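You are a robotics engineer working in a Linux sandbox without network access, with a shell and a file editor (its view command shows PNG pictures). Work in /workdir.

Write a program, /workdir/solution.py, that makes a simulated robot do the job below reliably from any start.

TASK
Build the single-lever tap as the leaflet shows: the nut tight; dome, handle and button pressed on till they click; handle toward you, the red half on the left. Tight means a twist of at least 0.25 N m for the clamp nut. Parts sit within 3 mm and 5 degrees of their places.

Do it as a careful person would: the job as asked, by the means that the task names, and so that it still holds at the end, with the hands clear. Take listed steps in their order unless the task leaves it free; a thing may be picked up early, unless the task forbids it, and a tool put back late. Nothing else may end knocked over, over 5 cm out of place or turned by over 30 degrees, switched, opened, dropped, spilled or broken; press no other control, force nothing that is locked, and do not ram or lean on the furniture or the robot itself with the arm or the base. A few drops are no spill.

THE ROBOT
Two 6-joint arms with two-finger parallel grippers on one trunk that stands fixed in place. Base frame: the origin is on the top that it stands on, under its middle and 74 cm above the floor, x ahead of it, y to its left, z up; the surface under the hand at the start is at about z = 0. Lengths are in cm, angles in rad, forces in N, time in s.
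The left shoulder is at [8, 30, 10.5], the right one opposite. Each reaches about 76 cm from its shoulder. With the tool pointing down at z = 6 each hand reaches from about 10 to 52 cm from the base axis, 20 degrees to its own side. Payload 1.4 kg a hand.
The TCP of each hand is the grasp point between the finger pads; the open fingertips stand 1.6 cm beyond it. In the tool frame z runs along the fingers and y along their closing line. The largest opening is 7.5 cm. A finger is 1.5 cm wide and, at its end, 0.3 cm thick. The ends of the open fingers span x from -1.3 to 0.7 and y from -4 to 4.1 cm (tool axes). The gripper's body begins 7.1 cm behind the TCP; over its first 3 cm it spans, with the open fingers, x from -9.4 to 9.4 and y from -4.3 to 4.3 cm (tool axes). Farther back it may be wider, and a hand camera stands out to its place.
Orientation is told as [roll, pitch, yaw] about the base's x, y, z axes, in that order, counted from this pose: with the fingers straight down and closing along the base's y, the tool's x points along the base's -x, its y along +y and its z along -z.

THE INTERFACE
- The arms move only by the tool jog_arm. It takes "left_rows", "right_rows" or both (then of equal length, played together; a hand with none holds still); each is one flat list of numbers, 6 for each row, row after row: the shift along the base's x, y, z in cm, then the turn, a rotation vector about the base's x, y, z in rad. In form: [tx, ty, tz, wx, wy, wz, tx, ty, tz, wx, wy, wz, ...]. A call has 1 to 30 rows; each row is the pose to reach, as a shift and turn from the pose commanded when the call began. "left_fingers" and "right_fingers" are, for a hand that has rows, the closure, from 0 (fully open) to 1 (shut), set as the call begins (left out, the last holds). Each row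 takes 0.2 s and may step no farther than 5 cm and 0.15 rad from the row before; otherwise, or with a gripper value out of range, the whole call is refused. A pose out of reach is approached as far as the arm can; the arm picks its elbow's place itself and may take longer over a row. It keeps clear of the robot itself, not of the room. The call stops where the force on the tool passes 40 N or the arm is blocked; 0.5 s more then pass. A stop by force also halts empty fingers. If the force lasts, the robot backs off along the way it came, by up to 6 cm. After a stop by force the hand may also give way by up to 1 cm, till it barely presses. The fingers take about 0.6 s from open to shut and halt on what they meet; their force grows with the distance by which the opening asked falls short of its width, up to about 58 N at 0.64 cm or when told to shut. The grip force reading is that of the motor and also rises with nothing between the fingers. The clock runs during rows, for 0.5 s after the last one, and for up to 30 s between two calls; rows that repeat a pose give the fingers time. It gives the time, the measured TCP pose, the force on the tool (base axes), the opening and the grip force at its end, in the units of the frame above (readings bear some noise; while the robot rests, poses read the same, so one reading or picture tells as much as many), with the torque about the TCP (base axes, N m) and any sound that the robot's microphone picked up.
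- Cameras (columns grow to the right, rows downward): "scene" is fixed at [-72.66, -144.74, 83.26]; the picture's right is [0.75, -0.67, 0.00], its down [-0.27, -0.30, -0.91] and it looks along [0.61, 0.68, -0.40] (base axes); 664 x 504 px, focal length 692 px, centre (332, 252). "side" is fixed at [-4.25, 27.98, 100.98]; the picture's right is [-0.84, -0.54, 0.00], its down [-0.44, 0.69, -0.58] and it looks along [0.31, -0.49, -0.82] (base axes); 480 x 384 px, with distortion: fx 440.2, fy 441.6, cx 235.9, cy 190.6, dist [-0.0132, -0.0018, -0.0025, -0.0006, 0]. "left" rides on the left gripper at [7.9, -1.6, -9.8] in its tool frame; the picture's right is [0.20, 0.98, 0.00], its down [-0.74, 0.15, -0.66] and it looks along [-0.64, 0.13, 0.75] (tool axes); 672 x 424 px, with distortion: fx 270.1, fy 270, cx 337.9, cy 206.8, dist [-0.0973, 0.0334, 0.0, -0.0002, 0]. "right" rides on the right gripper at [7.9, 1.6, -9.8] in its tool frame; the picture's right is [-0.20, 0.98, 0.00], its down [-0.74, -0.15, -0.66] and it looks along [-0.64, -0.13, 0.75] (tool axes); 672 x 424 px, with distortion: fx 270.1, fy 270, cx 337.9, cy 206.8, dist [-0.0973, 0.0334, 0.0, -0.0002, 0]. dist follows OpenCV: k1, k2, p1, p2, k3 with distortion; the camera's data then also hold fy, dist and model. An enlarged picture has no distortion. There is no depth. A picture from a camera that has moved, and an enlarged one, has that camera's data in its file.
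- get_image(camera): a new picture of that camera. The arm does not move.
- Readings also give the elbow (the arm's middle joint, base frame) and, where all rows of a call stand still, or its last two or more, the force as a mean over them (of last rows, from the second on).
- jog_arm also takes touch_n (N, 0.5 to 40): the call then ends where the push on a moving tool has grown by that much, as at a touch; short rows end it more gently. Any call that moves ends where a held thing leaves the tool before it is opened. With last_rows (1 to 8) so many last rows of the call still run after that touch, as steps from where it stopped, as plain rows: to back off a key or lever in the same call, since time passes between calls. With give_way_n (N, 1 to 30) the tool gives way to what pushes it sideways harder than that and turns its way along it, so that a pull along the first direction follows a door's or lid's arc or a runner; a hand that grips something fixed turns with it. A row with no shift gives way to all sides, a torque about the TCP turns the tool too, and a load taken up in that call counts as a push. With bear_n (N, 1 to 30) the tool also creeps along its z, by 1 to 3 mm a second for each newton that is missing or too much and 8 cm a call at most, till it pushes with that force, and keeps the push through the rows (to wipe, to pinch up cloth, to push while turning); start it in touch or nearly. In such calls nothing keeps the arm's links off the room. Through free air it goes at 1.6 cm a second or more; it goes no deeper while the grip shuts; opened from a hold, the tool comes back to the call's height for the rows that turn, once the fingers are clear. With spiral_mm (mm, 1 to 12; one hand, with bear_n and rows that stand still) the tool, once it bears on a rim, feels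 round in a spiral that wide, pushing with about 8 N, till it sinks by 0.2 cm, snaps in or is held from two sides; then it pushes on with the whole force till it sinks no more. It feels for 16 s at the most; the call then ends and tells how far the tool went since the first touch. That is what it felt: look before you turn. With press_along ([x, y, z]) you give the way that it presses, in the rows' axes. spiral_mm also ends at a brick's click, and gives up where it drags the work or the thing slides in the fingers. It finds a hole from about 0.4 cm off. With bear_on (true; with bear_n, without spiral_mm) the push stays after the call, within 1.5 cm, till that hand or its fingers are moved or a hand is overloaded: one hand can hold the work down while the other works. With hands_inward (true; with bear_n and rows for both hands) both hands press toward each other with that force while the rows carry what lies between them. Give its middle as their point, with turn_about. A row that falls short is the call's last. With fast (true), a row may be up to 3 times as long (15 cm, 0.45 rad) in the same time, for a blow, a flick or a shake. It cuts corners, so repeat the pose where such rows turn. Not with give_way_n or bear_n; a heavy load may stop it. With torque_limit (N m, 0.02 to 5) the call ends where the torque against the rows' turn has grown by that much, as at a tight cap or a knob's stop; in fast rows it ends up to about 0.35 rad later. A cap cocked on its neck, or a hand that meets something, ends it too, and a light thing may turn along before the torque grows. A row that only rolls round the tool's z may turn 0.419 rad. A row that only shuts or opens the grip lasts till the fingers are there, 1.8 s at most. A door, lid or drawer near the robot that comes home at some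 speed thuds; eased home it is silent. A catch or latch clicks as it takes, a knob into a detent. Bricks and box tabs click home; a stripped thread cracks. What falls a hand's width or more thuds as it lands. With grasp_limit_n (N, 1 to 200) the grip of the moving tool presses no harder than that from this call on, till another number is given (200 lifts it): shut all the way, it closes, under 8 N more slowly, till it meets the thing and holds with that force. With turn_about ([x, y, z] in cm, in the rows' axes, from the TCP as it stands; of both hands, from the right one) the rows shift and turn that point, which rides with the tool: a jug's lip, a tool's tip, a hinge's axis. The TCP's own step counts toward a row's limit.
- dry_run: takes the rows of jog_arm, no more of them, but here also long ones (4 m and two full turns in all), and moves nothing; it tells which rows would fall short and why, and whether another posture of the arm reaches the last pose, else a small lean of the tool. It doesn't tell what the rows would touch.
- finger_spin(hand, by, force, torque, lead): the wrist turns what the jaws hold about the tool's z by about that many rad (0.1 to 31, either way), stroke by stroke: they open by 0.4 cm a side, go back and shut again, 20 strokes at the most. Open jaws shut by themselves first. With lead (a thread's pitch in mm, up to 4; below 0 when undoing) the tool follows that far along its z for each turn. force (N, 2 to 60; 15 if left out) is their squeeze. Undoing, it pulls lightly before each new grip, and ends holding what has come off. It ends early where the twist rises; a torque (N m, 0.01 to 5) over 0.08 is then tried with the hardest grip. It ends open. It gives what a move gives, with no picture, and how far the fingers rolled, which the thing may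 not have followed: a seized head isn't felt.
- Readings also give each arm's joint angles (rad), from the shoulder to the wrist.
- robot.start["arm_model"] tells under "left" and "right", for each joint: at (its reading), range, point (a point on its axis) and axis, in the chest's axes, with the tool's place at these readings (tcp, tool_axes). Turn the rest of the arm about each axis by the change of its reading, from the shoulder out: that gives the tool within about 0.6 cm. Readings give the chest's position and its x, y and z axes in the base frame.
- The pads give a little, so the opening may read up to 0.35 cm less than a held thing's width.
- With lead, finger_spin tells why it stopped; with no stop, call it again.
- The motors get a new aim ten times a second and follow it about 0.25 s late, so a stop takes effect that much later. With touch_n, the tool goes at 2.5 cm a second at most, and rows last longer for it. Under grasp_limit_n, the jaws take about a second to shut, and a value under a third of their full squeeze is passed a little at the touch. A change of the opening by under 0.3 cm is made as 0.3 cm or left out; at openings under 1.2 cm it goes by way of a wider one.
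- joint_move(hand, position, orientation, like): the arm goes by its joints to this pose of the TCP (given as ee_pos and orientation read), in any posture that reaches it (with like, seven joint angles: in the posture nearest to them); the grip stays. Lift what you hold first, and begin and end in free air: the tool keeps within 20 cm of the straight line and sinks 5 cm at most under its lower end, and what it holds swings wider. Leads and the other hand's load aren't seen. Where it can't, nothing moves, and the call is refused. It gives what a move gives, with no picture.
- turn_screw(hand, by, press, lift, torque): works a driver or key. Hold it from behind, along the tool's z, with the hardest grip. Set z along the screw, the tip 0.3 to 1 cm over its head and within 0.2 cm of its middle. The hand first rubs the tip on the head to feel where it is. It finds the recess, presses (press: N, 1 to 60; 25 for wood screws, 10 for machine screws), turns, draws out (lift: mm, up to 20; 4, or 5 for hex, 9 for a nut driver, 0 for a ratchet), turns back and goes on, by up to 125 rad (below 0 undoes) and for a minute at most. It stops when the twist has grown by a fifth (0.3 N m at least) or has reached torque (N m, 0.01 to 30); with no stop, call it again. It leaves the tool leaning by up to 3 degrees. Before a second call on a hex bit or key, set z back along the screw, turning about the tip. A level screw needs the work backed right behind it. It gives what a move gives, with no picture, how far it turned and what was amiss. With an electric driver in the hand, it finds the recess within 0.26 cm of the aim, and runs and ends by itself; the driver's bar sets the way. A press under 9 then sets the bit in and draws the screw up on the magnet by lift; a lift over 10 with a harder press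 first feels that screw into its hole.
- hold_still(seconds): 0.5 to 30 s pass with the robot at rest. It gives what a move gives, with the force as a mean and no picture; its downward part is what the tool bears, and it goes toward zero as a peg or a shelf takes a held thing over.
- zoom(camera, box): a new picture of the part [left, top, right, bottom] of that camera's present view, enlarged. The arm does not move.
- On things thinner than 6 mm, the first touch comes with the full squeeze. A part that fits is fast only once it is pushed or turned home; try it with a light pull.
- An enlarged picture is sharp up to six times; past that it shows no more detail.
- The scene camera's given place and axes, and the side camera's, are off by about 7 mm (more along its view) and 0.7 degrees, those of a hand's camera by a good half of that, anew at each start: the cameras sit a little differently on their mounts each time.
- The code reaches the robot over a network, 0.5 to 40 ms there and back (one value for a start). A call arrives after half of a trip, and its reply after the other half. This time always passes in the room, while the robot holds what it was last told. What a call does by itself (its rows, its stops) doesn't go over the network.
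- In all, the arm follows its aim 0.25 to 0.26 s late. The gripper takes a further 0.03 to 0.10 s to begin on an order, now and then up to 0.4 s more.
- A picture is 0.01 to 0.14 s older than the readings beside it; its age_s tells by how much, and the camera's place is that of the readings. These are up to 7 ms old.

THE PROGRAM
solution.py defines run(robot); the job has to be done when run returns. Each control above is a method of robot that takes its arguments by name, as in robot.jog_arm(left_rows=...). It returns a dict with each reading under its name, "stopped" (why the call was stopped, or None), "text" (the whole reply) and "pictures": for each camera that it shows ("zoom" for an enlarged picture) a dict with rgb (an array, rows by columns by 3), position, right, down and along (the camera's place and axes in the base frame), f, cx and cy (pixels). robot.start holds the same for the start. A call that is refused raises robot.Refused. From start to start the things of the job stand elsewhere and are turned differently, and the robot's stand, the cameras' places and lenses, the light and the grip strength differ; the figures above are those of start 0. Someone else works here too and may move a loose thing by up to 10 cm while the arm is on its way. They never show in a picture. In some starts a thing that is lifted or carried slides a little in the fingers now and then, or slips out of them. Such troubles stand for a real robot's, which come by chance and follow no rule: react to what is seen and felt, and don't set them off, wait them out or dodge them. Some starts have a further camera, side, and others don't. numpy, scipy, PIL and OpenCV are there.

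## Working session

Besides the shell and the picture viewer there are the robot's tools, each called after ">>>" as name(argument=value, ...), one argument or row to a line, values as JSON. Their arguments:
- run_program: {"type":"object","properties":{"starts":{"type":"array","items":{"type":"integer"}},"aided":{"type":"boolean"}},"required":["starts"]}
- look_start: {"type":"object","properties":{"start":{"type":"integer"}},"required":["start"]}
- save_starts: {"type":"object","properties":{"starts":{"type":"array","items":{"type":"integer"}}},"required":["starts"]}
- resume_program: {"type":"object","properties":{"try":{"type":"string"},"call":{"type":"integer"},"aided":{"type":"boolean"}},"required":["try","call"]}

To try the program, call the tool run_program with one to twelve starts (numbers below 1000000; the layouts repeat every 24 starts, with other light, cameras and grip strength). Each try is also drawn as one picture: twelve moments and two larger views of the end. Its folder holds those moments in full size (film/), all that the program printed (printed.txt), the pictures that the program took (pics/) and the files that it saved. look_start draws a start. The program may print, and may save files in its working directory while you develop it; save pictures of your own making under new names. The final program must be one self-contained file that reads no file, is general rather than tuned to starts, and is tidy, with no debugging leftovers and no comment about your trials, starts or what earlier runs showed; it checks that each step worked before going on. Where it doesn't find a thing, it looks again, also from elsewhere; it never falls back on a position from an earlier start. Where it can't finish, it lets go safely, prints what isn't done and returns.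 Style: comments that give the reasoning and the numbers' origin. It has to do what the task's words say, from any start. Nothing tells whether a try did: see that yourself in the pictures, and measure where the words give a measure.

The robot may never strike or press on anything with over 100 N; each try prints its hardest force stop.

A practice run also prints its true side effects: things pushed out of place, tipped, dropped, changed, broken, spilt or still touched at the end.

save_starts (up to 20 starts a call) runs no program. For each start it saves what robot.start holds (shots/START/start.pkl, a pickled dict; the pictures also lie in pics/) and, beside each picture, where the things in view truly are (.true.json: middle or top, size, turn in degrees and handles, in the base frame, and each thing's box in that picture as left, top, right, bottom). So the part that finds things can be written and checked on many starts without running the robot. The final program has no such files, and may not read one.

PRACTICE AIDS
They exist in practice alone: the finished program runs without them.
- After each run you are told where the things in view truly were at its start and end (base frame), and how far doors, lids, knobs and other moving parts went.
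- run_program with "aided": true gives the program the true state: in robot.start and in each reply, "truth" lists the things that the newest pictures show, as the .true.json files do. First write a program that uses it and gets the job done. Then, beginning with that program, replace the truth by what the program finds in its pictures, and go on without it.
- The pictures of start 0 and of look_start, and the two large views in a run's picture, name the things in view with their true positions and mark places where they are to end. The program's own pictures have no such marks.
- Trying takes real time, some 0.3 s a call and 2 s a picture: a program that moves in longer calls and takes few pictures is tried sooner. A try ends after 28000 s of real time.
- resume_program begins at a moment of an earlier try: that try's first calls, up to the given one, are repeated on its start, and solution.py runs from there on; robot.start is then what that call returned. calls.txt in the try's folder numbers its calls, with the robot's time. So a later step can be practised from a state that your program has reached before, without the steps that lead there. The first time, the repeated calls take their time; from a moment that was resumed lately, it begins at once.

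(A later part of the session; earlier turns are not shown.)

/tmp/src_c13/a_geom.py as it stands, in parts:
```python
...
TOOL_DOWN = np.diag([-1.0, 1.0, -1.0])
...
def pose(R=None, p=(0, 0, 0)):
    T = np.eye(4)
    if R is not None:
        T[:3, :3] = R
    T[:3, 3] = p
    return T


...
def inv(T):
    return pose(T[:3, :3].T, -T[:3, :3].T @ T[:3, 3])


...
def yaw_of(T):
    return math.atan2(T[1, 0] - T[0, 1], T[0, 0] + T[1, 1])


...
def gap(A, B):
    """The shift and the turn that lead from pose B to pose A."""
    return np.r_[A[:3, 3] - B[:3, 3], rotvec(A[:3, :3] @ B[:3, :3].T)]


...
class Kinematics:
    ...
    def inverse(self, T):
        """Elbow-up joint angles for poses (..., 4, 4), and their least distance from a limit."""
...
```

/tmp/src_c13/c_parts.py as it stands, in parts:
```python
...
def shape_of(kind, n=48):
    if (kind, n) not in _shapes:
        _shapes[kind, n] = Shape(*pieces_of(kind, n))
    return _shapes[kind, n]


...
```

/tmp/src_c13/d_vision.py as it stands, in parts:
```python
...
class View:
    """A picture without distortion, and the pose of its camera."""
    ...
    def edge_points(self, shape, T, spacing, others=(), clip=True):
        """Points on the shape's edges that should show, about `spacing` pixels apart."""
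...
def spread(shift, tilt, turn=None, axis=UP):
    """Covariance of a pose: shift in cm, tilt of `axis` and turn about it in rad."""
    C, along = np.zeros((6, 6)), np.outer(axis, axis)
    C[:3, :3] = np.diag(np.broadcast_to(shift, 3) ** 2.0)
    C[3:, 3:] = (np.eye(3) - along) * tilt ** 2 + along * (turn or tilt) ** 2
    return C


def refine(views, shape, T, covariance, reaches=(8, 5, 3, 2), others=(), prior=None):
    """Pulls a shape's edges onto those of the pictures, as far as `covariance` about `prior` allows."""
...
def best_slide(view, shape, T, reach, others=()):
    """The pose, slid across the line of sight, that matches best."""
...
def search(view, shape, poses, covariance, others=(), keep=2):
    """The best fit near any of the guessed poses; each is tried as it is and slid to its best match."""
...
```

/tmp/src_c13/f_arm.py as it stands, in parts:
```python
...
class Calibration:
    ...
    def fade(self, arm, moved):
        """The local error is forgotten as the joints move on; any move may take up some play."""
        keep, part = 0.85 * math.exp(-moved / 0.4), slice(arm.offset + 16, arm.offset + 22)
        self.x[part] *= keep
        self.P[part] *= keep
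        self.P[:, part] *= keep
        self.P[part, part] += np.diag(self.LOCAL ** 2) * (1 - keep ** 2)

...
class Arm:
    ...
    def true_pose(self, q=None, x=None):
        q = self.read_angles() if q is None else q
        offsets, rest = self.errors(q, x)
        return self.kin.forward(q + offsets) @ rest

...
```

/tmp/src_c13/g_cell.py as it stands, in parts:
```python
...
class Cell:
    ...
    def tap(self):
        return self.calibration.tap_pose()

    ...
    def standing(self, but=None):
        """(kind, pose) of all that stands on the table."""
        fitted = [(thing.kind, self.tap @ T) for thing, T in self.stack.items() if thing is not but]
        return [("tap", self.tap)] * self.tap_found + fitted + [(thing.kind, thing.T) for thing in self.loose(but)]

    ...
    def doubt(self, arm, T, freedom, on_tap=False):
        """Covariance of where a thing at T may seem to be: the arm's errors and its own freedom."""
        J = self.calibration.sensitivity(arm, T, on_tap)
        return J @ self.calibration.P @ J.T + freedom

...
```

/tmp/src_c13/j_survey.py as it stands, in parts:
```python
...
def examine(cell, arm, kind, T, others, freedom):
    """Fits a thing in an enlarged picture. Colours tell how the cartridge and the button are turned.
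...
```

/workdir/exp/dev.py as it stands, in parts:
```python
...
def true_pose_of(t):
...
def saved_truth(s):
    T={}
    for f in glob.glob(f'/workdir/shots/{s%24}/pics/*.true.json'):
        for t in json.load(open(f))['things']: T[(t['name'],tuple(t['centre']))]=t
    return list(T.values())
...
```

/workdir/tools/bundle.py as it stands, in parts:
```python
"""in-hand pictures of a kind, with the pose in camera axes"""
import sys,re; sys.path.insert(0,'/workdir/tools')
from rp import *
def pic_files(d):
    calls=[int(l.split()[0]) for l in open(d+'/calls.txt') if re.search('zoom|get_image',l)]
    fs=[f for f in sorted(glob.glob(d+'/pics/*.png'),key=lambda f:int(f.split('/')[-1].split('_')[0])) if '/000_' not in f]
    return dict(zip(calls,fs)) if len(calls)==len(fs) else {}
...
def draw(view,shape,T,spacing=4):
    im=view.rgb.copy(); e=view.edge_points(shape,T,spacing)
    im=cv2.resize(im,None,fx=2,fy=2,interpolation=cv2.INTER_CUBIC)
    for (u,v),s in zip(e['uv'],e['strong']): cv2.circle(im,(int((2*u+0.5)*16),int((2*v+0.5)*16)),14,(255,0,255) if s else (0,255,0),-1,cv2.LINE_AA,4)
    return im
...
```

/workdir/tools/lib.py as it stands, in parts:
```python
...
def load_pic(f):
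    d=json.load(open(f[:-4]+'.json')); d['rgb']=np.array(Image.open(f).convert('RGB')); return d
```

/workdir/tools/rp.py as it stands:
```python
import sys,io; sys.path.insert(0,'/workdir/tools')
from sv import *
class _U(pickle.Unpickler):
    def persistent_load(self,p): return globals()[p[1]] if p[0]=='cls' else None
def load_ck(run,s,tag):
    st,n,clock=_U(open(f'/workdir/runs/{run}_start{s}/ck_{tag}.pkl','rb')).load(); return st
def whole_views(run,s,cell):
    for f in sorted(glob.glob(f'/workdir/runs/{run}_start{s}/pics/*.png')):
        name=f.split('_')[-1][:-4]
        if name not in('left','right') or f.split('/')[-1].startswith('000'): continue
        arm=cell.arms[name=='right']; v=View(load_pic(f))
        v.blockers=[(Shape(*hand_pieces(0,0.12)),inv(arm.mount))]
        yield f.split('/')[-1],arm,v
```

View /tmp/m.png

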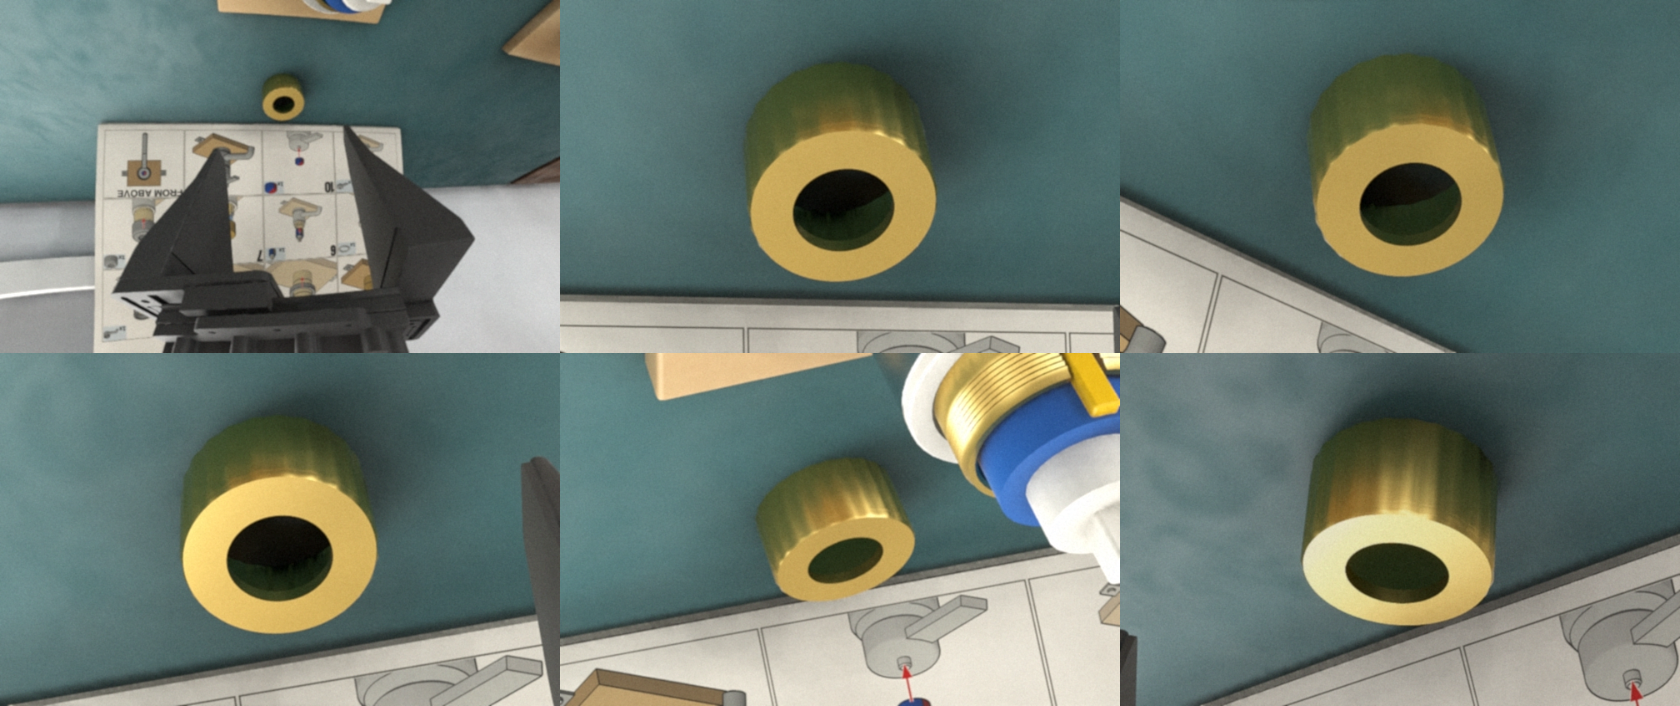

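```bash
cd /workdir; cat src/d_vision.py
```

```text
# --------------------------------------------------------------------- vision
class View:
    """A picture without distortion, and the pose of its camera."""

    def __init__(self, picture, T=None):
        rgb, self.f = picture["rgb"], float(picture["f"])
        self.centre = np.array([picture["cx"], picture["cy"]], float) - 0.5
        if picture.get("dist") is not None:
            K = np.array([[self.f, 0, self.centre[0]], [0, picture.get("fy", self.f), self.centre[1]], [0, 0, 1]])
            square = K.copy()
            square[1, 1] = self.f
            rgb = cv2.undistort(rgb, K, np.array(picture["dist"], float), None, square)
        self.rgb = rgb
        self.size = np.array(rgb.shape[1::-1])
        self.smooth = cv2.GaussianBlur(rgb.astype(np.float32), (0, 0), 0.7)
        axes = np.array([picture["right"], picture["down"], picture["along"]], float).T
        self.T = pose(Rotation.from_matrix(axes).as_matrix(), picture["position"]) if T is None else T
        # An edge within this many pixels counts as found: 1.3, or 0.25 mm at the hand's distance.
        self.tolerance = max(1.3, self.f * 0.025 / 13)
        self.blockers = []  # (shape, pose in the camera's axes) of what stands in the way
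        self._responses = None

    @property
    def eye(self):
        return self.T[:3, 3]

    def pixels(self, C):
        return self.centre + self.f * C[..., :2] / np.maximum(C[..., 2:], 0.3)

    def project(self, P):
        return self.pixels(apply(inv(self.T), P))

    def rays(self, uv):
        x = (np.asarray(uv, float) - self.centre) / self.f
        return unit(np.concatenate([x, np.ones_like(x[..., :1])], -1)) @ self.T[:3, :3].T

    def on_level(self, uv, z):
        d = self.rays(uv)
        return self.eye + d * ((z - self.eye[2]) / np.minimum(d[..., 2:], -1e-3))

    def inside(self, uv, margin=2):
        return ((uv >= margin) & (uv <= self.size - 1 - margin)).all(-1)

    def sample(self, uv):
        uv = np.asarray(uv, np.float32)
        flat = cv2.remap(self.smooth, uv.reshape(len(uv), -1, 2), None, cv2.INTER_LINEAR,
                         borderMode=cv2.BORDER_REPLICATE)
        return flat.reshape(uv.shape[:-1] + (3,))

    def hidden(self, C, bodies):
        """Which points lie behind a face of one of the (shape, pose) bodies, all in the camera's axes."""
        out = np.zeros(len(C), bool)
        if not len(C):
            return out
        x = (C[:, :2] / C[:, 2:]).astype(np.float32)
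        for shape, A in bodies:
            front = shape.facing(inv(A)[:3, 3])
            corners = apply(A, shape.vertices)[shape.quads[front]]
            normals = shape.normals[front] @ A[:3, :3].T
            q = (corners[..., :2] / np.maximum(corners[..., 2:], 0.05)).astype(np.float32)
            lo, hi = q.min(1), q.max(1)
            near = (lo < x.max(0)).all(1) & (hi > x.min(0)).all(1) & (corners[..., 2].min(1) > 0.05)
            q, lo, hi, corners, normals = q[near], lo[near], hi[near], corners[near], normals[near]
            i, f = np.nonzero((x[:, None, 0] >= lo[:, 0]) & (x[:, None, 0] <= hi[:, 0])
                              & (x[:, None, 1] >= lo[:, 1]) & (x[:, None, 1] <= hi[:, 1]))
            side, to = (np.roll(q, -1, 1) - q)[f], x[i, None] - q[f]
            within = (side[..., 0] * to[..., 1] - side[..., 1] * to[..., 0] <= 1e-9).all(1)
            i, f = i[within], f[within]
            share = (normals[f] * corners[f].mean(1)).sum(1) / np.minimum((normals[f] * C[i]).sum(1), -1e-9)
            out[i[(1 - share) * C[i, 2] > 0.08]] = True
        return out

    def edge_points(self, shape, T, spacing, others=(), clip=True):
        """Points on the shape's edges that should show, about `spacing` pixels apart."""
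        A = inv(self.T) @ T
        front = shape.facing(inv(A)[:3, 3])[shape.edge_faces]
        contour = front[:, 0] != front[:, 1]
        edge = np.nonzero(contour | (front[:, 0] & (shape.creased | shape.painted)))[0]
        ends = apply(A, shape.vertices[shape.edges[edge]])
        ahead = ends[..., 2].min(1) > 1.0
        edge, ends = edge[ahead], ends[ahead]
        uv = self.pixels(ends)
        length = np.minimum(np.linalg.norm(uv[:, 1] - uv[:, 0], axis=1), 3000)
        total = np.concatenate([[0], np.cumsum(length)])
        at = np.arange(spacing / 2, total[-1], spacing)
        k = np.searchsorted(total, at) - 1
        t = ((at - total[k]) / length[k])[:, None]
        C = ends[k, 0] * (1 - t) + ends[k, 1] * t
        keep = ~self.hidden(C, [(shape, A)] + [(other, inv(self.T) @ B) for other, B in others])
        whole = max(keep.sum(), 1)
        if clip:
            keep &= self.inside(self.pixels(C), 3)
            keep[keep] = ~self.hidden(C[keep], self.blockers)
        k, C = k[keep], C[keep]
        e = edge[k]
        d = unit(uv[k, 1] - uv[k, 0])
        # Normals point away from the face that shows, which is outward at an outline.
        normal = np.stack([-d[:, 1], d[:, 0]], 1) * np.where(front[e, 0], 1, -1)[:, None]
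        return dict(P=apply(inv(A), C), uv=self.pixels(C), normal=normal,
                    strong=contour[e] | shape.painted[e], share=len(C) / whole)

    def edge_strength(self, uv, normal, reach):
        """Colour step across each edge point, at offsets of -reach to reach pixels."""
        offsets = np.arange(-2 * reach - 2, 2 * reach + 3) / 2
        along = np.stack([-normal[:, 1], normal[:, 0]], 1)
        line = uv[:, None] + offsets[None, :, None] * normal[:, None]
        colour = sum(self.sample(line + k * along[:, None]) for k in (-1.5, 0, 1.5)) / 3
        step = np.linalg.norm(colour[:, 3:] - colour[:, :-3], axis=2) / 1.5
        return (offsets[3:] + offsets[:-3]) / 2, step


def nearest_edges(view, uv, normal, reach):
    """For each point the offset of the likeliest edge within reach, and how clear it is (0..1)."""
    offsets, step = view.edge_strength(uv, normal, reach)
    peak = (step[:, 1:-1] >= step[:, :-2]) & (step[:, 1:-1] > step[:, 2:])
    # Steps under about 2 grey levels a pixel are grain; over about 12 they are all alike.
    clear = np.clip((step[:, 1:-1] - 1.5) / (step[:, 1:-1] + 6.0), 0, 1) * peak
    k = (clear * np.exp(-0.5 * (offsets[1:-1] / (0.7 * reach)) ** 2)).argmax(1)
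    i = np.arange(len(uv))
    a, b, c = step[i, k], step[i, k + 1], step[i, k + 2]
    return offsets[k + 1] + 0.25 * (a - c) / np.minimum(a - 2 * b + c, -1e-6) * peak[i, k], clear[i, k]


def pixel_jacobian(view, W, normal, pivot):
    """How far world points move along their normals in the picture, for a shift and a turn."""
    C = apply(inv(view.T), W)
    g = np.c_[normal, -(normal * C[:, :2]).sum(1) / C[:, 2]] * (view.f / C[:, 2:]) @ view.T[:3, :3].T
    return np.c_[g, np.cross(W - pivot, g)]


class Fit:
    """A fitted pose, the share of its edges that the picture bears out, and its covariance.

    The surprise is the squared distance from the prior pose, in standard deviations; the share
    tells how much of the shape is in the picture and not hidden; the support is the number of edge
    points that speak for the pose, beyond the 30 % that find some edge by chance.
    """

    def __init__(self, T, score=0.0, count=0, covariance=None, support=0.0):
        self.T, self.score, self.count, self.covariance, self.support = T, score, count, covariance, support
        self.prior, self.surprise, self.share = T, 0.0, 0.0

    def or_better(self, other):
        """Another fit takes over if it is clearly better, and not merely by hiding its doubtful edges."""
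        return other if other.score > self.score + 0.05 and other.support > self.support else self


def spread(shift, tilt, turn=None, axis=UP):
    """Covariance of a pose: shift in cm, tilt of `axis` and turn about it in rad."""
    C, along = np.zeros((6, 6)), np.outer(axis, axis)
    C[:3, :3] = np.diag(np.broadcast_to(shift, 3) ** 2.0)
    C[3:, 3:] = (np.eye(3) - along) * tilt ** 2 + along * (turn or tilt) ** 2
    return C


def refine(views, shape, T, covariance, reaches=(8, 5, 3, 2), others=(), prior=None):
    """Pulls a shape's edges onto those of the pictures, as far as `covariance` about `prior` allows."""
    prior = T if prior is None else prior
    stiffness = np.linalg.inv(covariance)
    fit = Fit(T)
    for reach in reaches:
        matches = []
        for view in views:
            size = view.f * shape.radius / max(norm(apply(T, shape.middle) - view.eye), shape.radius)
            e = view.edge_points(shape, T, float(np.clip(size / 30, 2, 5)), others)
            if len(e["P"]) >= 8:
                offset, clear = nearest_edges(view, e["uv"], e["normal"], reach)
                matches.append((view, e, e["uv"] + offset[:, None] * e["normal"], clear))
        if not matches:
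            return Fit(T)
        for _ in range(4):
            H, g = stiffness.copy(), -stiffness @ gap(T, prior)
            good = total = 0
            for view, e, found, clear in matches:
                W = apply(T, e["P"])
                miss = ((found - view.project(W)) * e["normal"]).sum(1)
                # Nearer to the lens than the fingertips, a shape's small faults show large.
                far = np.minimum(np.linalg.norm(W - view.eye, axis=1) / 12, 1)
                weight = np.where(e["strong"], 1.0, 0.4) * far
                good += (weight * np.minimum(clear / 0.4, 1) * (far * np.abs(miss) < view.tolerance)).sum()
                total += weight.sum()
                # Neighbouring points err together, so each counts as good to 2 pixels only.
                w = weight * clear / (1 + (miss / (0.3 * reach)) ** 2) * (far / 2.0) ** 2
                J = pixel_jacobian(view, W, e["normal"], T[:3, 3])
                H += J.T @ (J * w[:, None])
                g += J.T @ (w * miss)
            T = nudged(T, np.linalg.solve(H, g))
        fit = Fit(T, good / total, sum(len(m[3]) for m in matches), np.linalg.inv(H), good - 0.3 * total)
    fit.prior, fit.surprise = prior, float(gap(T, prior) @ stiffness @ gap(T, prior))
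    fit.share = matches[0][1]["share"]
    return fit


def edge_responses(view):
    """For 8 directions, how clearly an edge runs across that direction near each pixel."""
    if view._responses is None:
        gx, gy = (cv2.Sobel(view.smooth, cv2.CV_32F, *d, scale=1 / 8) for d in ((1, 0), (0, 1)))
        xx, xy, yy = (cv2.GaussianBlur((a * b).sum(2), (0, 0), 0.8) for a, b in ((gx, gx), (gx, gy), (gy, gy)))
        size = np.sqrt(xx + yy)
        ridge = size / (cv2.dilate(size, np.ones((3, 3))) + 1e-3)
        clear = np.clip((size - 1.5) / (size + 6.0), 0, 1) * ridge ** 2
        view._responses = []
        for a in np.arange(8) * math.pi / 8:
            agree = ((xx - yy) * math.cos(2 * a) + 2 * xy * math.sin(2 * a)) / (xx + yy + 1e-3)
            response = cv2.dilate(clear * np.maximum(agree, 0) ** 2, np.ones((3, 3)))
            view._responses.append(cv2.GaussianBlur(response, (0, 0), 0.8))
    return view._responses


def slide(view, shape, T, reach, others=(), points=120):
    """Slides the shape's outline over the picture, `reach` pixels each way; gives the score map."""
    size = view.f * shape.radius / max(norm(apply(T, shape.middle) - view.eye), shape.radius)
    e = view.edge_points(shape, T, max(size * 14 / points, 1.5), others, clip=False)
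    responses, n = edge_responses(view), 2 * reach + 1
    score = np.zeros((n, n), np.float32)
    bins = np.round(np.arctan2(e["normal"][:, 1], e["normal"][:, 0]) / (math.pi / 8)).astype(int) % 8
    weights = np.where(e["strong"], 1.0, 0.4)
    for (u, v), k, w in zip((np.round(e["uv"]).astype(int) - reach).tolist(), bins.tolist(), weights.tolist()):
        patch = responses[k][max(v, 0):max(v + n, 0), max(u, 0):max(u + n, 0)]
        top, left = max(-v, 0), max(-u, 0)
        score[top:top + patch.shape[0], left:left + patch.shape[1]] += w * patch
    return score / max(weights.sum(), 1)


def best_slide(view, shape, T, reach, others=()):
    """The pose, slid across the line of sight, that matches best."""
    score = slide(view, shape, T, reach, others)
    v, u = np.unravel_index(score.argmax(), score.shape)
    middle = apply(T, shape.middle)
    uv = view.project(middle) + (u - reach, v - reach)
    to = view.eye + view.rays(uv) * norm(middle - view.eye)
    return Fit(shifted(T, to - middle), float(score[v, u]))


def search(view, shape, poses, covariance, others=(), keep=2):
    """The best fit near any of the guessed poses; each is tried as it is and slid to its best match."""
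    distance = norm(apply(poses[0], shape.middle) - view.eye)
    doubt = math.sqrt(covariance[:3, :3].diagonal().max()) * view.f / distance
    slid = [(best_slide(view, shape, T, int(np.clip(2.5 * doubt, 6, 110)), others), T) for T in poses]
    slid.sort(key=lambda pair: -pair[0].score)
    starts = [(fit.T, prior) for fit, prior in slid[:keep]] + [(slid[0][1],) * 2] * (doubt < 40)
    fits = [refine([view], shape, T, covariance, (10, 7, 5, 3, 2), others, prior) for T, prior in starts]
    return likeliest(fits)


def likeliest(fits):
    """Of two fits that are nearly as good, the one nearer to its guess wins."""
    return max(fits, key=lambda fit: fit.score - 0.003 * fit.surprise)


def search_by_hub(view, kind, T, covariance):
    """A lever or tube may pass so near the lens that it would drag the fit off. So the hub is fitted
    alone, and the rest is then swung about it, in steps that move it by under 1 mm."""
    hub, rest = (Shape(piece) for piece in pieces_of(kind, 48))
    start = search(view, hub, [T], covariance, [(rest, T)]).T
    swung = [start @ flat_pose(0, 0, 0, turn) for turn in np.arange(-12, 13) * 0.01]
    return likeliest([refine([view], shape_of(kind), A, covariance, (6, 4, 2), prior=T) for A in swung])
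```

```bash
cd /workdir; cat > /tmp/t.py <<'EOF'
import sys; sys.path.insert(0,'/workdir/tools')
from bundle import *
P=pic_files('/workdir/runs/036_start39')
cell=load_ck('036',39,'p6')['cell']
nut=[t for t in cell.things if t.kind=='nut'][0]; arm=cell.arms[1]
print(nut.T[:3,3],cell.leaflet.T[:3,3],yaw_of(cell.leaflet.T),cell.leaflet.blur,cell.tap[:3,3])
print([ (t['name'],true_pose_of(t)[:3,3],yaw_of(true_pose_of(t))) for t in saved_truth(39) if 'leaf' in t['name'] or 'nut' in t['name']])
for n in (253,260,267):
    v=View(load_pic(P[n]))
    q=arm.kin.inverse(v.T@inv(arm.mount))[0]; v.T=arm.true_pose(q)@arm.mount
    print(n,v.eye)
    for k,A in cell.standing(nut):
        v.blockers=[(shape_of(k,24),inv(v.T)@A)]
        print('  ',k,'%.2f'%v.edge_points(shape_of('nut'),nut.T,3)['share'],end='')
    v.blockers=[]
    f=search(v,shape_of('nut'),[nut.T],spread((.8,.8,.03),.004,.15)); print('\n',f.score,f.count,f.surprise)
EOF
python /tmp/t.py
```

```text
[ 49.971 -16.564   0.   ] [ 55.48  -18.778   0.   ] 3.1069648089249466 0.6708350556384819 [ 35.308 -15.589   0.   ]
[('clamp nut', array([ 51.4, -16.3,   0. ]), -1.4311699866353502), ('single-lever tap leaflet', array([ 56.551, -18.532,   0.   ]), 3.12413936106985)]
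253 [ 32.915 -20.005  22.356]
   tap 1.00   base ring 1.00   glide ring 1.00   spout 1.00   glide ring 1.00   cartridge 1.00   dome 1.00   handle 1.00   button 1.00   peg board 1.00   ribbed board 1.00   leaflet 1.00
 0.2957222656986792 580 0.03697504982183561
260 [ 37.358 -28.443  22.113]
   tap 1.00   base ring 1.00   glide ring 1.00   spout 1.00   glide ring 1.00   cartridge 1.00   dome 1.00   handle 1.00   button 1.00   peg board 1.00   ribbed board 1.00   leaflet 1.00
 0.2629221463873046 574 0.05557368399048916
267 [ 34.031 -14.318  22.866]
   tap 1.00   base ring 1.00   glide ring 1.00   spout 1.00   glide ring 1.00   cartridge 1.00   dome 1.00   handle 1.00   button 1.00   peg board 1.00   ribbed board 1.00   leaflet 1.00
 0.27076443616418955 568 0.018784175607566324
```

```bash
cd /workdir; cat >> /tmp/t.py <<'EOF'
ims=[]
for n in (253,260,267):
    v=View(load_pic(P[n]))
    q=arm.kin.inverse(v.T@inv(arm.mount))[0]; v.T=arm.true_pose(q)@arm.mount
    f=search(v,shape_of('nut'),[nut.T],spread((.8,.8,.03),.004,.15))
    g=best_slide(v,shape_of('nut'),nut.T,100)
    h=refine([v],shape_of('nut'),g.T,spread((.8,.8,.03),.004,.15),(10,7,5,3,2),(),nut.T)
    print(v.f,v.size,g.score,g.T[:3,3],h.score,h.T[:3,3],h.surprise)
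    ims.append(np.vstack([cv2.resize(draw(v,shape_of('nut'),T),(560,353),interpolation=cv2.INTER_AREA) for T in (f.T,g.T)]))
cv2.imwrite('/tmp/m.png',np.hstack(ims)[...,::-1])
EOF
python /tmp/t.py | tail -3
```

```text
1212.1 [672 422] 0.45863914807108597 [ 49.224 -16.702  -0.606] 0.2421020036762352 [ 48.703 -16.755  -0.003] 2.609527021134782
1213.3 [672 422] 0.47695214043873574 [ 49.215 -16.644  -0.484] 0.22401016953611563 [ 48.915 -16.981  -0.002] 2.0888380508055406
1285.4 [672 422] 0.4974253834636827 [ 49.066 -16.388  -0.658] 0.23188443469542813 [ 48.573 -16.29   -0.003] 3.3264204892912765
```

View /tmp/m.png

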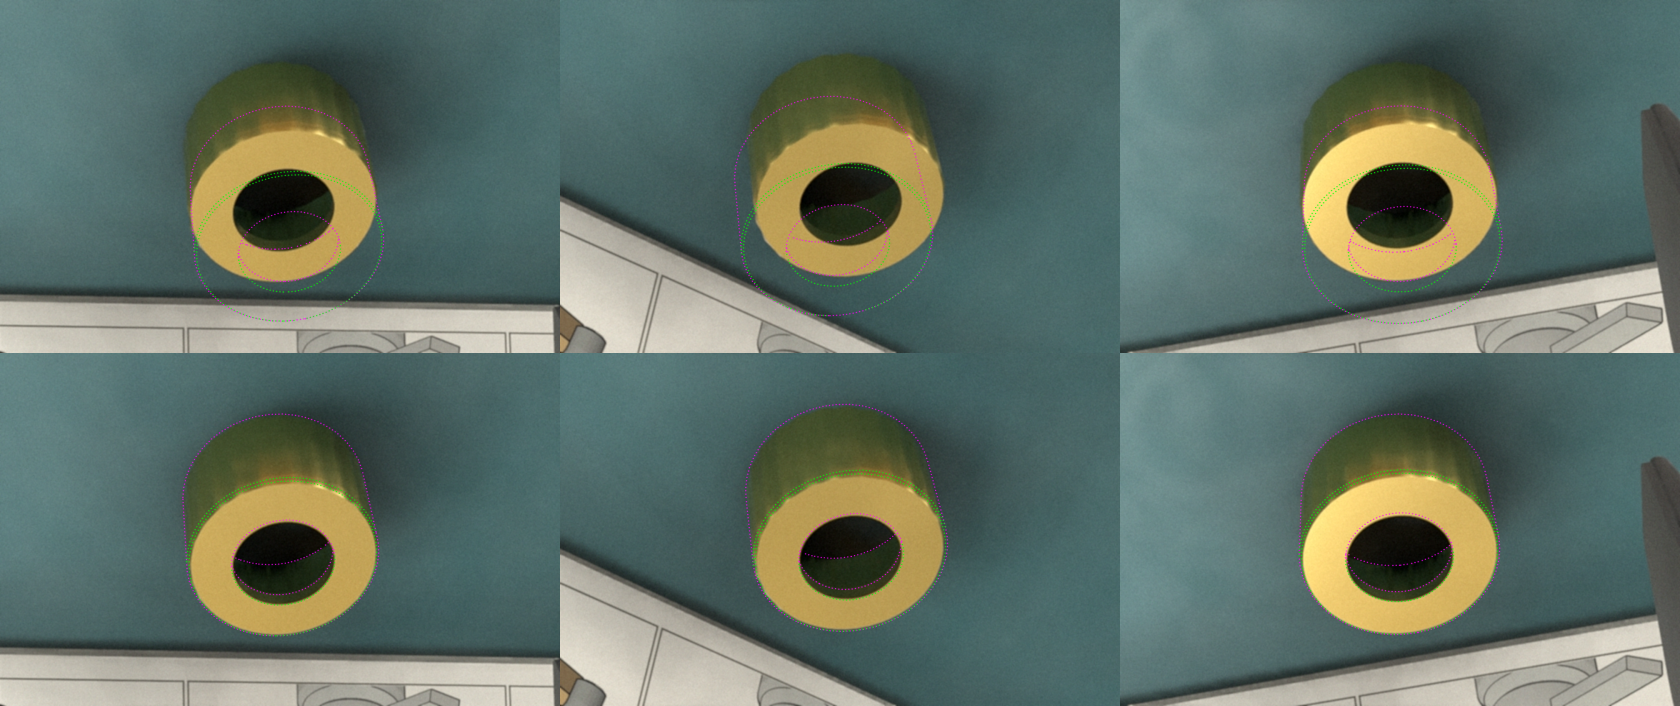

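```bash
cd /workdir; cat > tools/replay.py <<'EOF'
"""views of a run with the calibration of a checkpoint"""
import sys; sys.path.insert(0,'/workdir/tools')
from bundle import *
def nominal(arm):
    s=arm.side
    axes = np.array([[0.203 * s, 0.979, 0], [-0.738, 0.153 * s, -0.657], [-0.643, 0.133 * s, 0.754]])
    return pose(Rotation.from_matrix(axes.T).as_matrix(), (7.9, -1.63 * s, -9.77))
def stage(cell,arm,whole,pic,opening=7.5):
    """sets the readings from the whole picture `whole` (same posture) and makes arm.look give `pic`"""
    T=View(load_pic(whole)).T@inv(nominal(arm)); r=dict(cell.readings)
    r[arm.name+'_ee_pos']=T[:3,3]; r[arm.name+'_orientation']=Rotation.from_matrix(T[:3,:3]@TOOL_DOWN.T).as_euler('xyz'); r[arm.name+'_opening']=opening
    cell.readings=r; p=load_pic(pic)
    cell.call=lambda name,**k: dict(pictures={'zoom':p,arm.name:p},text='')
EOF
cat > /tmp/t.py <<'EOF'
import sys; sys.path.insert(0,'/workdir/tools')
from replay import *
P=pic_files('/workdir/runs/036_start39')
cell=load_ck('036',39,'p6')['cell']
nut=[t for t in cell.things if t.kind=='nut'][0]; arm=cell.arms[1]
print(cell.calibration.x[22:44]); print(np.sqrt(cell.calibration.P.diagonal())[22:44])
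cell.calibration.fade(arm,2.)
ims=[]
for n in (253,260,267):
    stage(cell,arm,P[n-1],P[n])
    fr=spread((.8,.8,.03),.004,.15)
    print(np.sqrt(cell.doubt(arm,nut.T,fr).diagonal()))
    f=examine(cell,arm,'nut',nut.T,[],fr); v=f.view
    print(n,f.score,f.count,f.surprise,gap(f.T,f.prior))
    h=search(v,shape_of('nut'),[nut.T],spread((1.5,1.5,1.5),.03,.15))
    print('   free',h.score,h.surprise,gap(h.T,nut.T))
    ims.append(np.vstack([cv2.resize(draw(v,shape_of('nut'),T),(560,353),interpolation=cv2.INTER_AREA) for T in (f.T,h.T)]))
cv2.imwrite('/tmp/m.png',np.hstack(ims)[...,::-1])
EOF
python /tmp/t.py
```

```text
[-0.02  -0.014  0.024  0.069 -0.037  0.018  0.002 -0.001  0.008  0.008  0.031 -0.04   0.049  0.006 -0.005  0.003 -0.058  0.088  0.01  -0.001  0.004 -0.001]
[0.004 0.004 0.007 0.003 0.002 0.006 0.    0.001 0.003 0.005 0.041 0.046 0.056 0.002 0.002 0.006 0.033 0.03  0.038 0.002 0.002 0.003]
[0.809 0.824 0.089 0.006 0.006 0.15 ]
253 0.3206382390097878 560 0.10376841290367189 [ 0.112 -0.008 -0.024  0.     0.001  0.   ]
   free 0.8115354407737938 0.6884522805443551 [-0.16  -0.127 -0.836 -0.006  0.017  0.022]
[0.81  0.824 0.092 0.006 0.006 0.15 ]
260 0.1929187941639371 602 1.1652261590553876 [-0.701 -0.103 -0.007 -0.     0.001 -0.094]
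   free 0.8266634252335857 0.6890685005343662 [-0.227  0.375 -0.871 -0.006  0.014  0.009]
[0.81  0.824 0.096 0.006 0.006 0.15 ]
267 0.6279346843188314 569 8.34669304455868 [-1.958  0.115 -0.1   -0.002  0.008  0.119]
   free 0.7938795160385094 1.2377249158889172 [-0.425 -0.115 -0.904 -0.008  0.025 -0.016]
```

View /tmp/m.png

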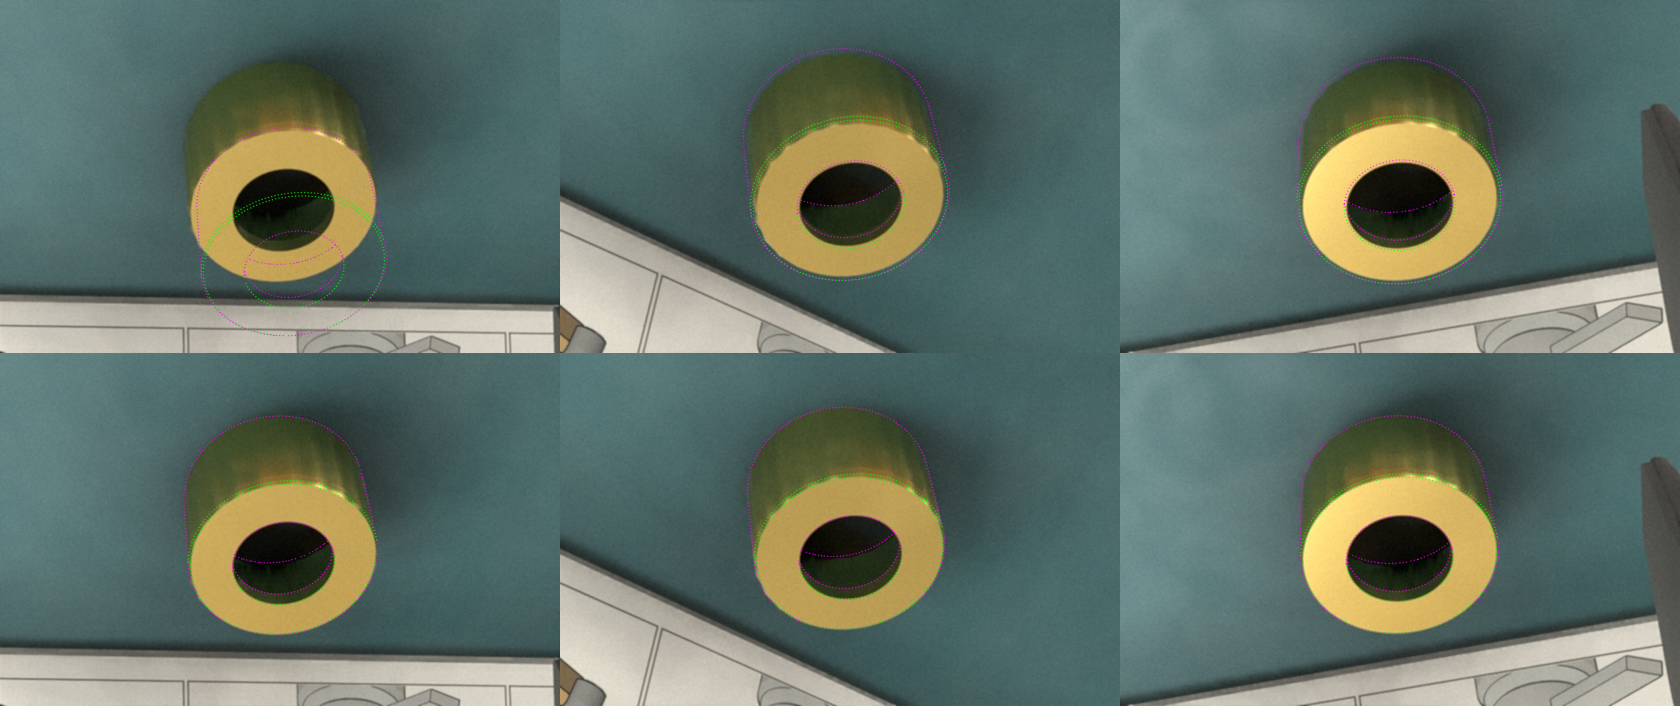

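```bash
cd /workdir; cat runs/036_start39/pics/294_zoom.json; echo; grep -E "located|TRUE|=====|inspected" runs/036_start39/out.txt | awk '/located|inspected|=====/{print; getline; if ($0 ~ /TRUE/) print}' | cut -c1-130 | head -70; python - <<'EOF'
import sys; sys.path.insert(0,'/workdir/tools')
from rp import *
for p in range(1,12):
    try: c=load_ck('036',39,'p%d'%p)['cell']
    except Exception: break
    print(p,c.calibration.x[22:32],c.calibration.x[-3:])
EOF
```

```text
{"position": [34.15, -19.64, 22.31], "right": [-0.1154, 0.9909, 0.0701], "down": [0.4817, -0.0059, 0.8763], "along": [0.8687, 0.1349, -0.4766], "f": 1212.1, "cx": 329.1, "cy": 619.3, "age_s": 0.112}
[35 30s] ===== advance base ring
[42 44s] located base ring off 0.16 [28.49 -2.1   0.  ]
[42 44s]    TRUE base ring [29.9, -1.9, 0.6] yaw 94.0 tilt 0 [0.0, 1.1]
[67 93s] inspected base ring True [ -0.01   0.02   1.81   0.05   0.16 150.47]
[67 93s]    TRUE base ring [37.0, -15.5, 2.4] yaw 65.0 tilt 0 [1.8, 2.9]
[67 93s] ===== advance glide ring
[79 105s] located glide ring off 0.15 [16.06  4.86  1.63]
[79 105s]    TRUE glide ring [15.5, 13.4, 1.8] yaw 12.0 tilt 0 [1.6, 2.0]
[107 156s] inspected glide ring True [ -0.01   0.     2.89   0.07   0.07 150.09]
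[107 156s]    TRUE glide ring [14.7, 13.3, 1.8] yaw 19.0 tilt 0 [1.6, 2.0]
[107 156s] ===== advance spout
[114 184s] located spout off 0.24 [40.61 37.64  2.74]
[114 184s]    TRUE tap spout [46.7, 30.6, 2.5] yaw 93.0 tilt 90 [-0.4, 5.4]
[138 256s] located spout off 0.15 [24.65 -0.69  2.75]
[138 256s]    TRUE tap spout [22.0, -8.4, 2.0] yaw 31.0 tilt 90 [-1.7, 5.6]
[141 268s] located spout off 0.47 [24.6  -0.31  2.75]
[141 268s]    TRUE tap spout [22.0, -8.4, 2.0] yaw 31.0 tilt 90 [-1.7, 5.6]
[143 271s] located spout off 0.13 [24.73 -0.24  2.75]
[143 271s]    TRUE tap spout [22.0, -8.4, 2.0] yaw 31.0 tilt 90 [-1.7, 5.6]
[164 319s] located spout off 0.26 [ 37.69 -48.58   0.94]
[164 319s]    TRUE tap spout [32.4, -44.2, 2.6] yaw -118.0 tilt 20 [-5.1, 10.3]
[167 326s] located spout off 0.56 [ 37.65 -48.32   0.93]
[167 326s]    TRUE tap spout [32.4, -44.2, 2.6] yaw -118.0 tilt 20 [-5.1, 10.3]
[169 329s] located spout off 0.02 [ 37.66 -48.31   0.93]
[169 329s]    TRUE tap spout [32.4, -44.2, 2.6] yaw -118.0 tilt 20 [-5.1, 10.3]
[197 382s] inspected spout True [-0.08 -0.01  3.38  0.23  1.85  0.04]
[197 382s]    TRUE tap spout [29.4, -15.5, 7.7] yaw -90.0 tilt 2 [2.9, 12.5]
[197 382s] ===== advance glide ring
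[206 393s] located glide ring off 0.13 [13.33 13.73  1.62]
[206 393s]    TRUE glide ring [14.7, 13.3, 1.8] yaw 19.0 tilt 0 [1.6, 2.0]
[224 426s] inspected glide ring True [  0.06  -0.     8.14   2.17   1.17 135.41]
[224 426s]    TRUE glide ring [36.9, -15.5, 8.3] yaw -37.0 tilt 2 [8.0, 8.6]
[224 426s] ===== advance cartridge
[230 436s] located cartridge off 0.06 [ 24.29 -22.09   0.  ]
[230 436s]    TRUE tap cartridge [26.0, -22.3, 3.0] yaw -49.0 tilt 0 [0.0, 6.0]
[250 474s] inspected cartridge True [ 0.    0.01  8.02 -0.15  0.07  0.16]
[250 474s]    TRUE tap cartridge [36.8, -15.5, 11.0] yaw -90.0 tilt 0 [8.0, 14.0]
[250 474s] ===== advance nut
[278 539s] located nut off 0.13 [ 49.65 -16.61  -0.01]
[278 539s]    TRUE clamp nut [51.4, -16.3, 1.3] yaw 8.0 tilt 0 [0.0, 2.6]
[298 590s] located nut off 0.59 [46.32 -2.58 -0.01]
[298 590s]    TRUE clamp nut [48.0, -2.2, 1.3] yaw 61.0 tilt 0 [0.0, 2.6]
[301 596s] located nut off 0.30 [46.6  -2.5  -0.05]
[301 596s]    TRUE clamp nut [48.0, -2.2, 1.3] yaw 61.0 tilt 0 [0.0, 2.6]
[451 836s] inspected nut True [  -0.02   -0.      9.22    0.37   -0.28 -102.8 ]
[451 836s]    TRUE clamp nut [37.0, -15.5, 10.5] yaw 45.0 tilt 0 [9.2, 11.8]
[451 836s] ===== advance dome
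[457 845s] located dome off 0.17 [ 32.63 -27.2   -0.01]
[457 845s]    TRUE dome cover [34.6, -27.2, 1.8] yaw -119.0 tilt 0 [0.0, 3.6]
[488 903s] inspected dome True [  0.01   0.     8.67  -0.13   0.38 163.25]
[488 903s]    TRUE dome cover [37.0, -15.5, 10.4] yaw -137.0 tilt 0 [8.7, 12.2]
[488 903s] ===== straighten spout
[490 906s] ===== advance handle
[502 932s] located handle off 0.05 [ 15.03 -35.57  -0.  ]
[502 932s]    TRUE tap handle [16.1, -38.5, 1.7] yaw -23.0 tilt 0 [0.0, 3.4]
[521 980s] located handle off 0.31 [ 36.14 -41.31  -0.01]
[521 980s]    TRUE tap handle [38.4, -38.0, 1.7] yaw -180.0 tilt 0 [0.0, 3.4]
[524 986s] located handle off 0.09 [ 36.12 -41.23  -0.01]
[524 986s]    TRUE tap handle [38.4, -38.0, 1.7] yaw -180.0 tilt 0 [0.0, 3.4]
[536 1007s] located handle off 0.02 [ 38.65 -43.44  -0.  ]
[536 1007s]    TRUE tap handle [40.7, -40.2, 1.7] yaw -177.0 tilt 0 [0.0, 3.4]
[539 1012s] located handle off 0.13 [ 38.52 -43.39  -0.01]
[539 1012s]    TRUE tap handle [40.7, -40.2, 1.7] yaw -177.0 tilt 0 [0.0, 3.4]
[564 1058s] inspected handle True [-0.01  0.   12.73  0.13 -0.43 -0.32]
[564 1058s]    TRUE tap handle [33.8, -15.5, 14.4] yaw -90.0 tilt 0 [12.7, 16.1]
[564 1058s] ===== advance button
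[570 1070s] located button off 0.21 [ 16.54 -55.13   0.03]
[570 1070s]    TRUE red and blue button [19.0, -55.3, 0.5] yaw -176.0 tilt 0 [0.0, 1.0]
[598 1121s] inspected button True [-0.02  0.01 14.66  0.1  -0.28 -0.74]
[598 1121s]    TRUE red and blue button [36.9, -15.5, 15.2] yaw -91.0 tilt 0 [14.7, 15.7]
1 [-0.012  0.002  0.008  0.041 -0.026  0.024  0.001  0.002  0.016  0.007] [ 36.118 -15.522   3.137]
2 [-0.021 -0.017  0.015  0.061 -0.028  0.016  0.002  0.001  0.01   0.007] [ 35.419 -15.724   3.128]
3 [-0.023 -0.016  0.015  0.064 -0.036  0.016  0.003  0.001  0.007  0.007] [ 35.391 -15.646   3.125]
4 [-0.021 -0.009  0.018  0.069 -0.038  0.018  0.002 -0.001  0.007  0.007] [ 35.311 -15.573   3.126]
5 [-0.02  -0.013  0.023  0.069 -0.037  0.018  0.002 -0.001  0.008  0.007] [ 35.313 -15.575   3.126]
6 [-0.02  -0.014  0.024  0.069 -0.037  0.018  0.002 -0.001  0.008  0.008] [ 35.308 -15.589   3.126]
7 [-0.024 -0.012  0.02   0.069 -0.037  0.017  0.002 -0.001  0.008  0.007] [ 35.337 -15.668   3.124]
8 [-0.024 -0.012  0.019  0.069 -0.038  0.017  0.002 -0.001  0.009  0.007] [ 35.341 -15.66    3.124]
9 [-0.024 -0.011  0.019  0.069 -0.039  0.017  0.002 -0.001  0.008  0.007] [ 35.346 -15.654   3.124]
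10 [-0.024 -0.011  0.016  0.07  -0.038  0.017  0.002 -0.     0.008  0.007] [ 35.339 -15.662   3.124]
11 [-0.024 -0.011  0.015  0.069 -0.038  0.016  0.002 -0.     0.008  0.007] [ 35.34  -15.667   3.124]
```

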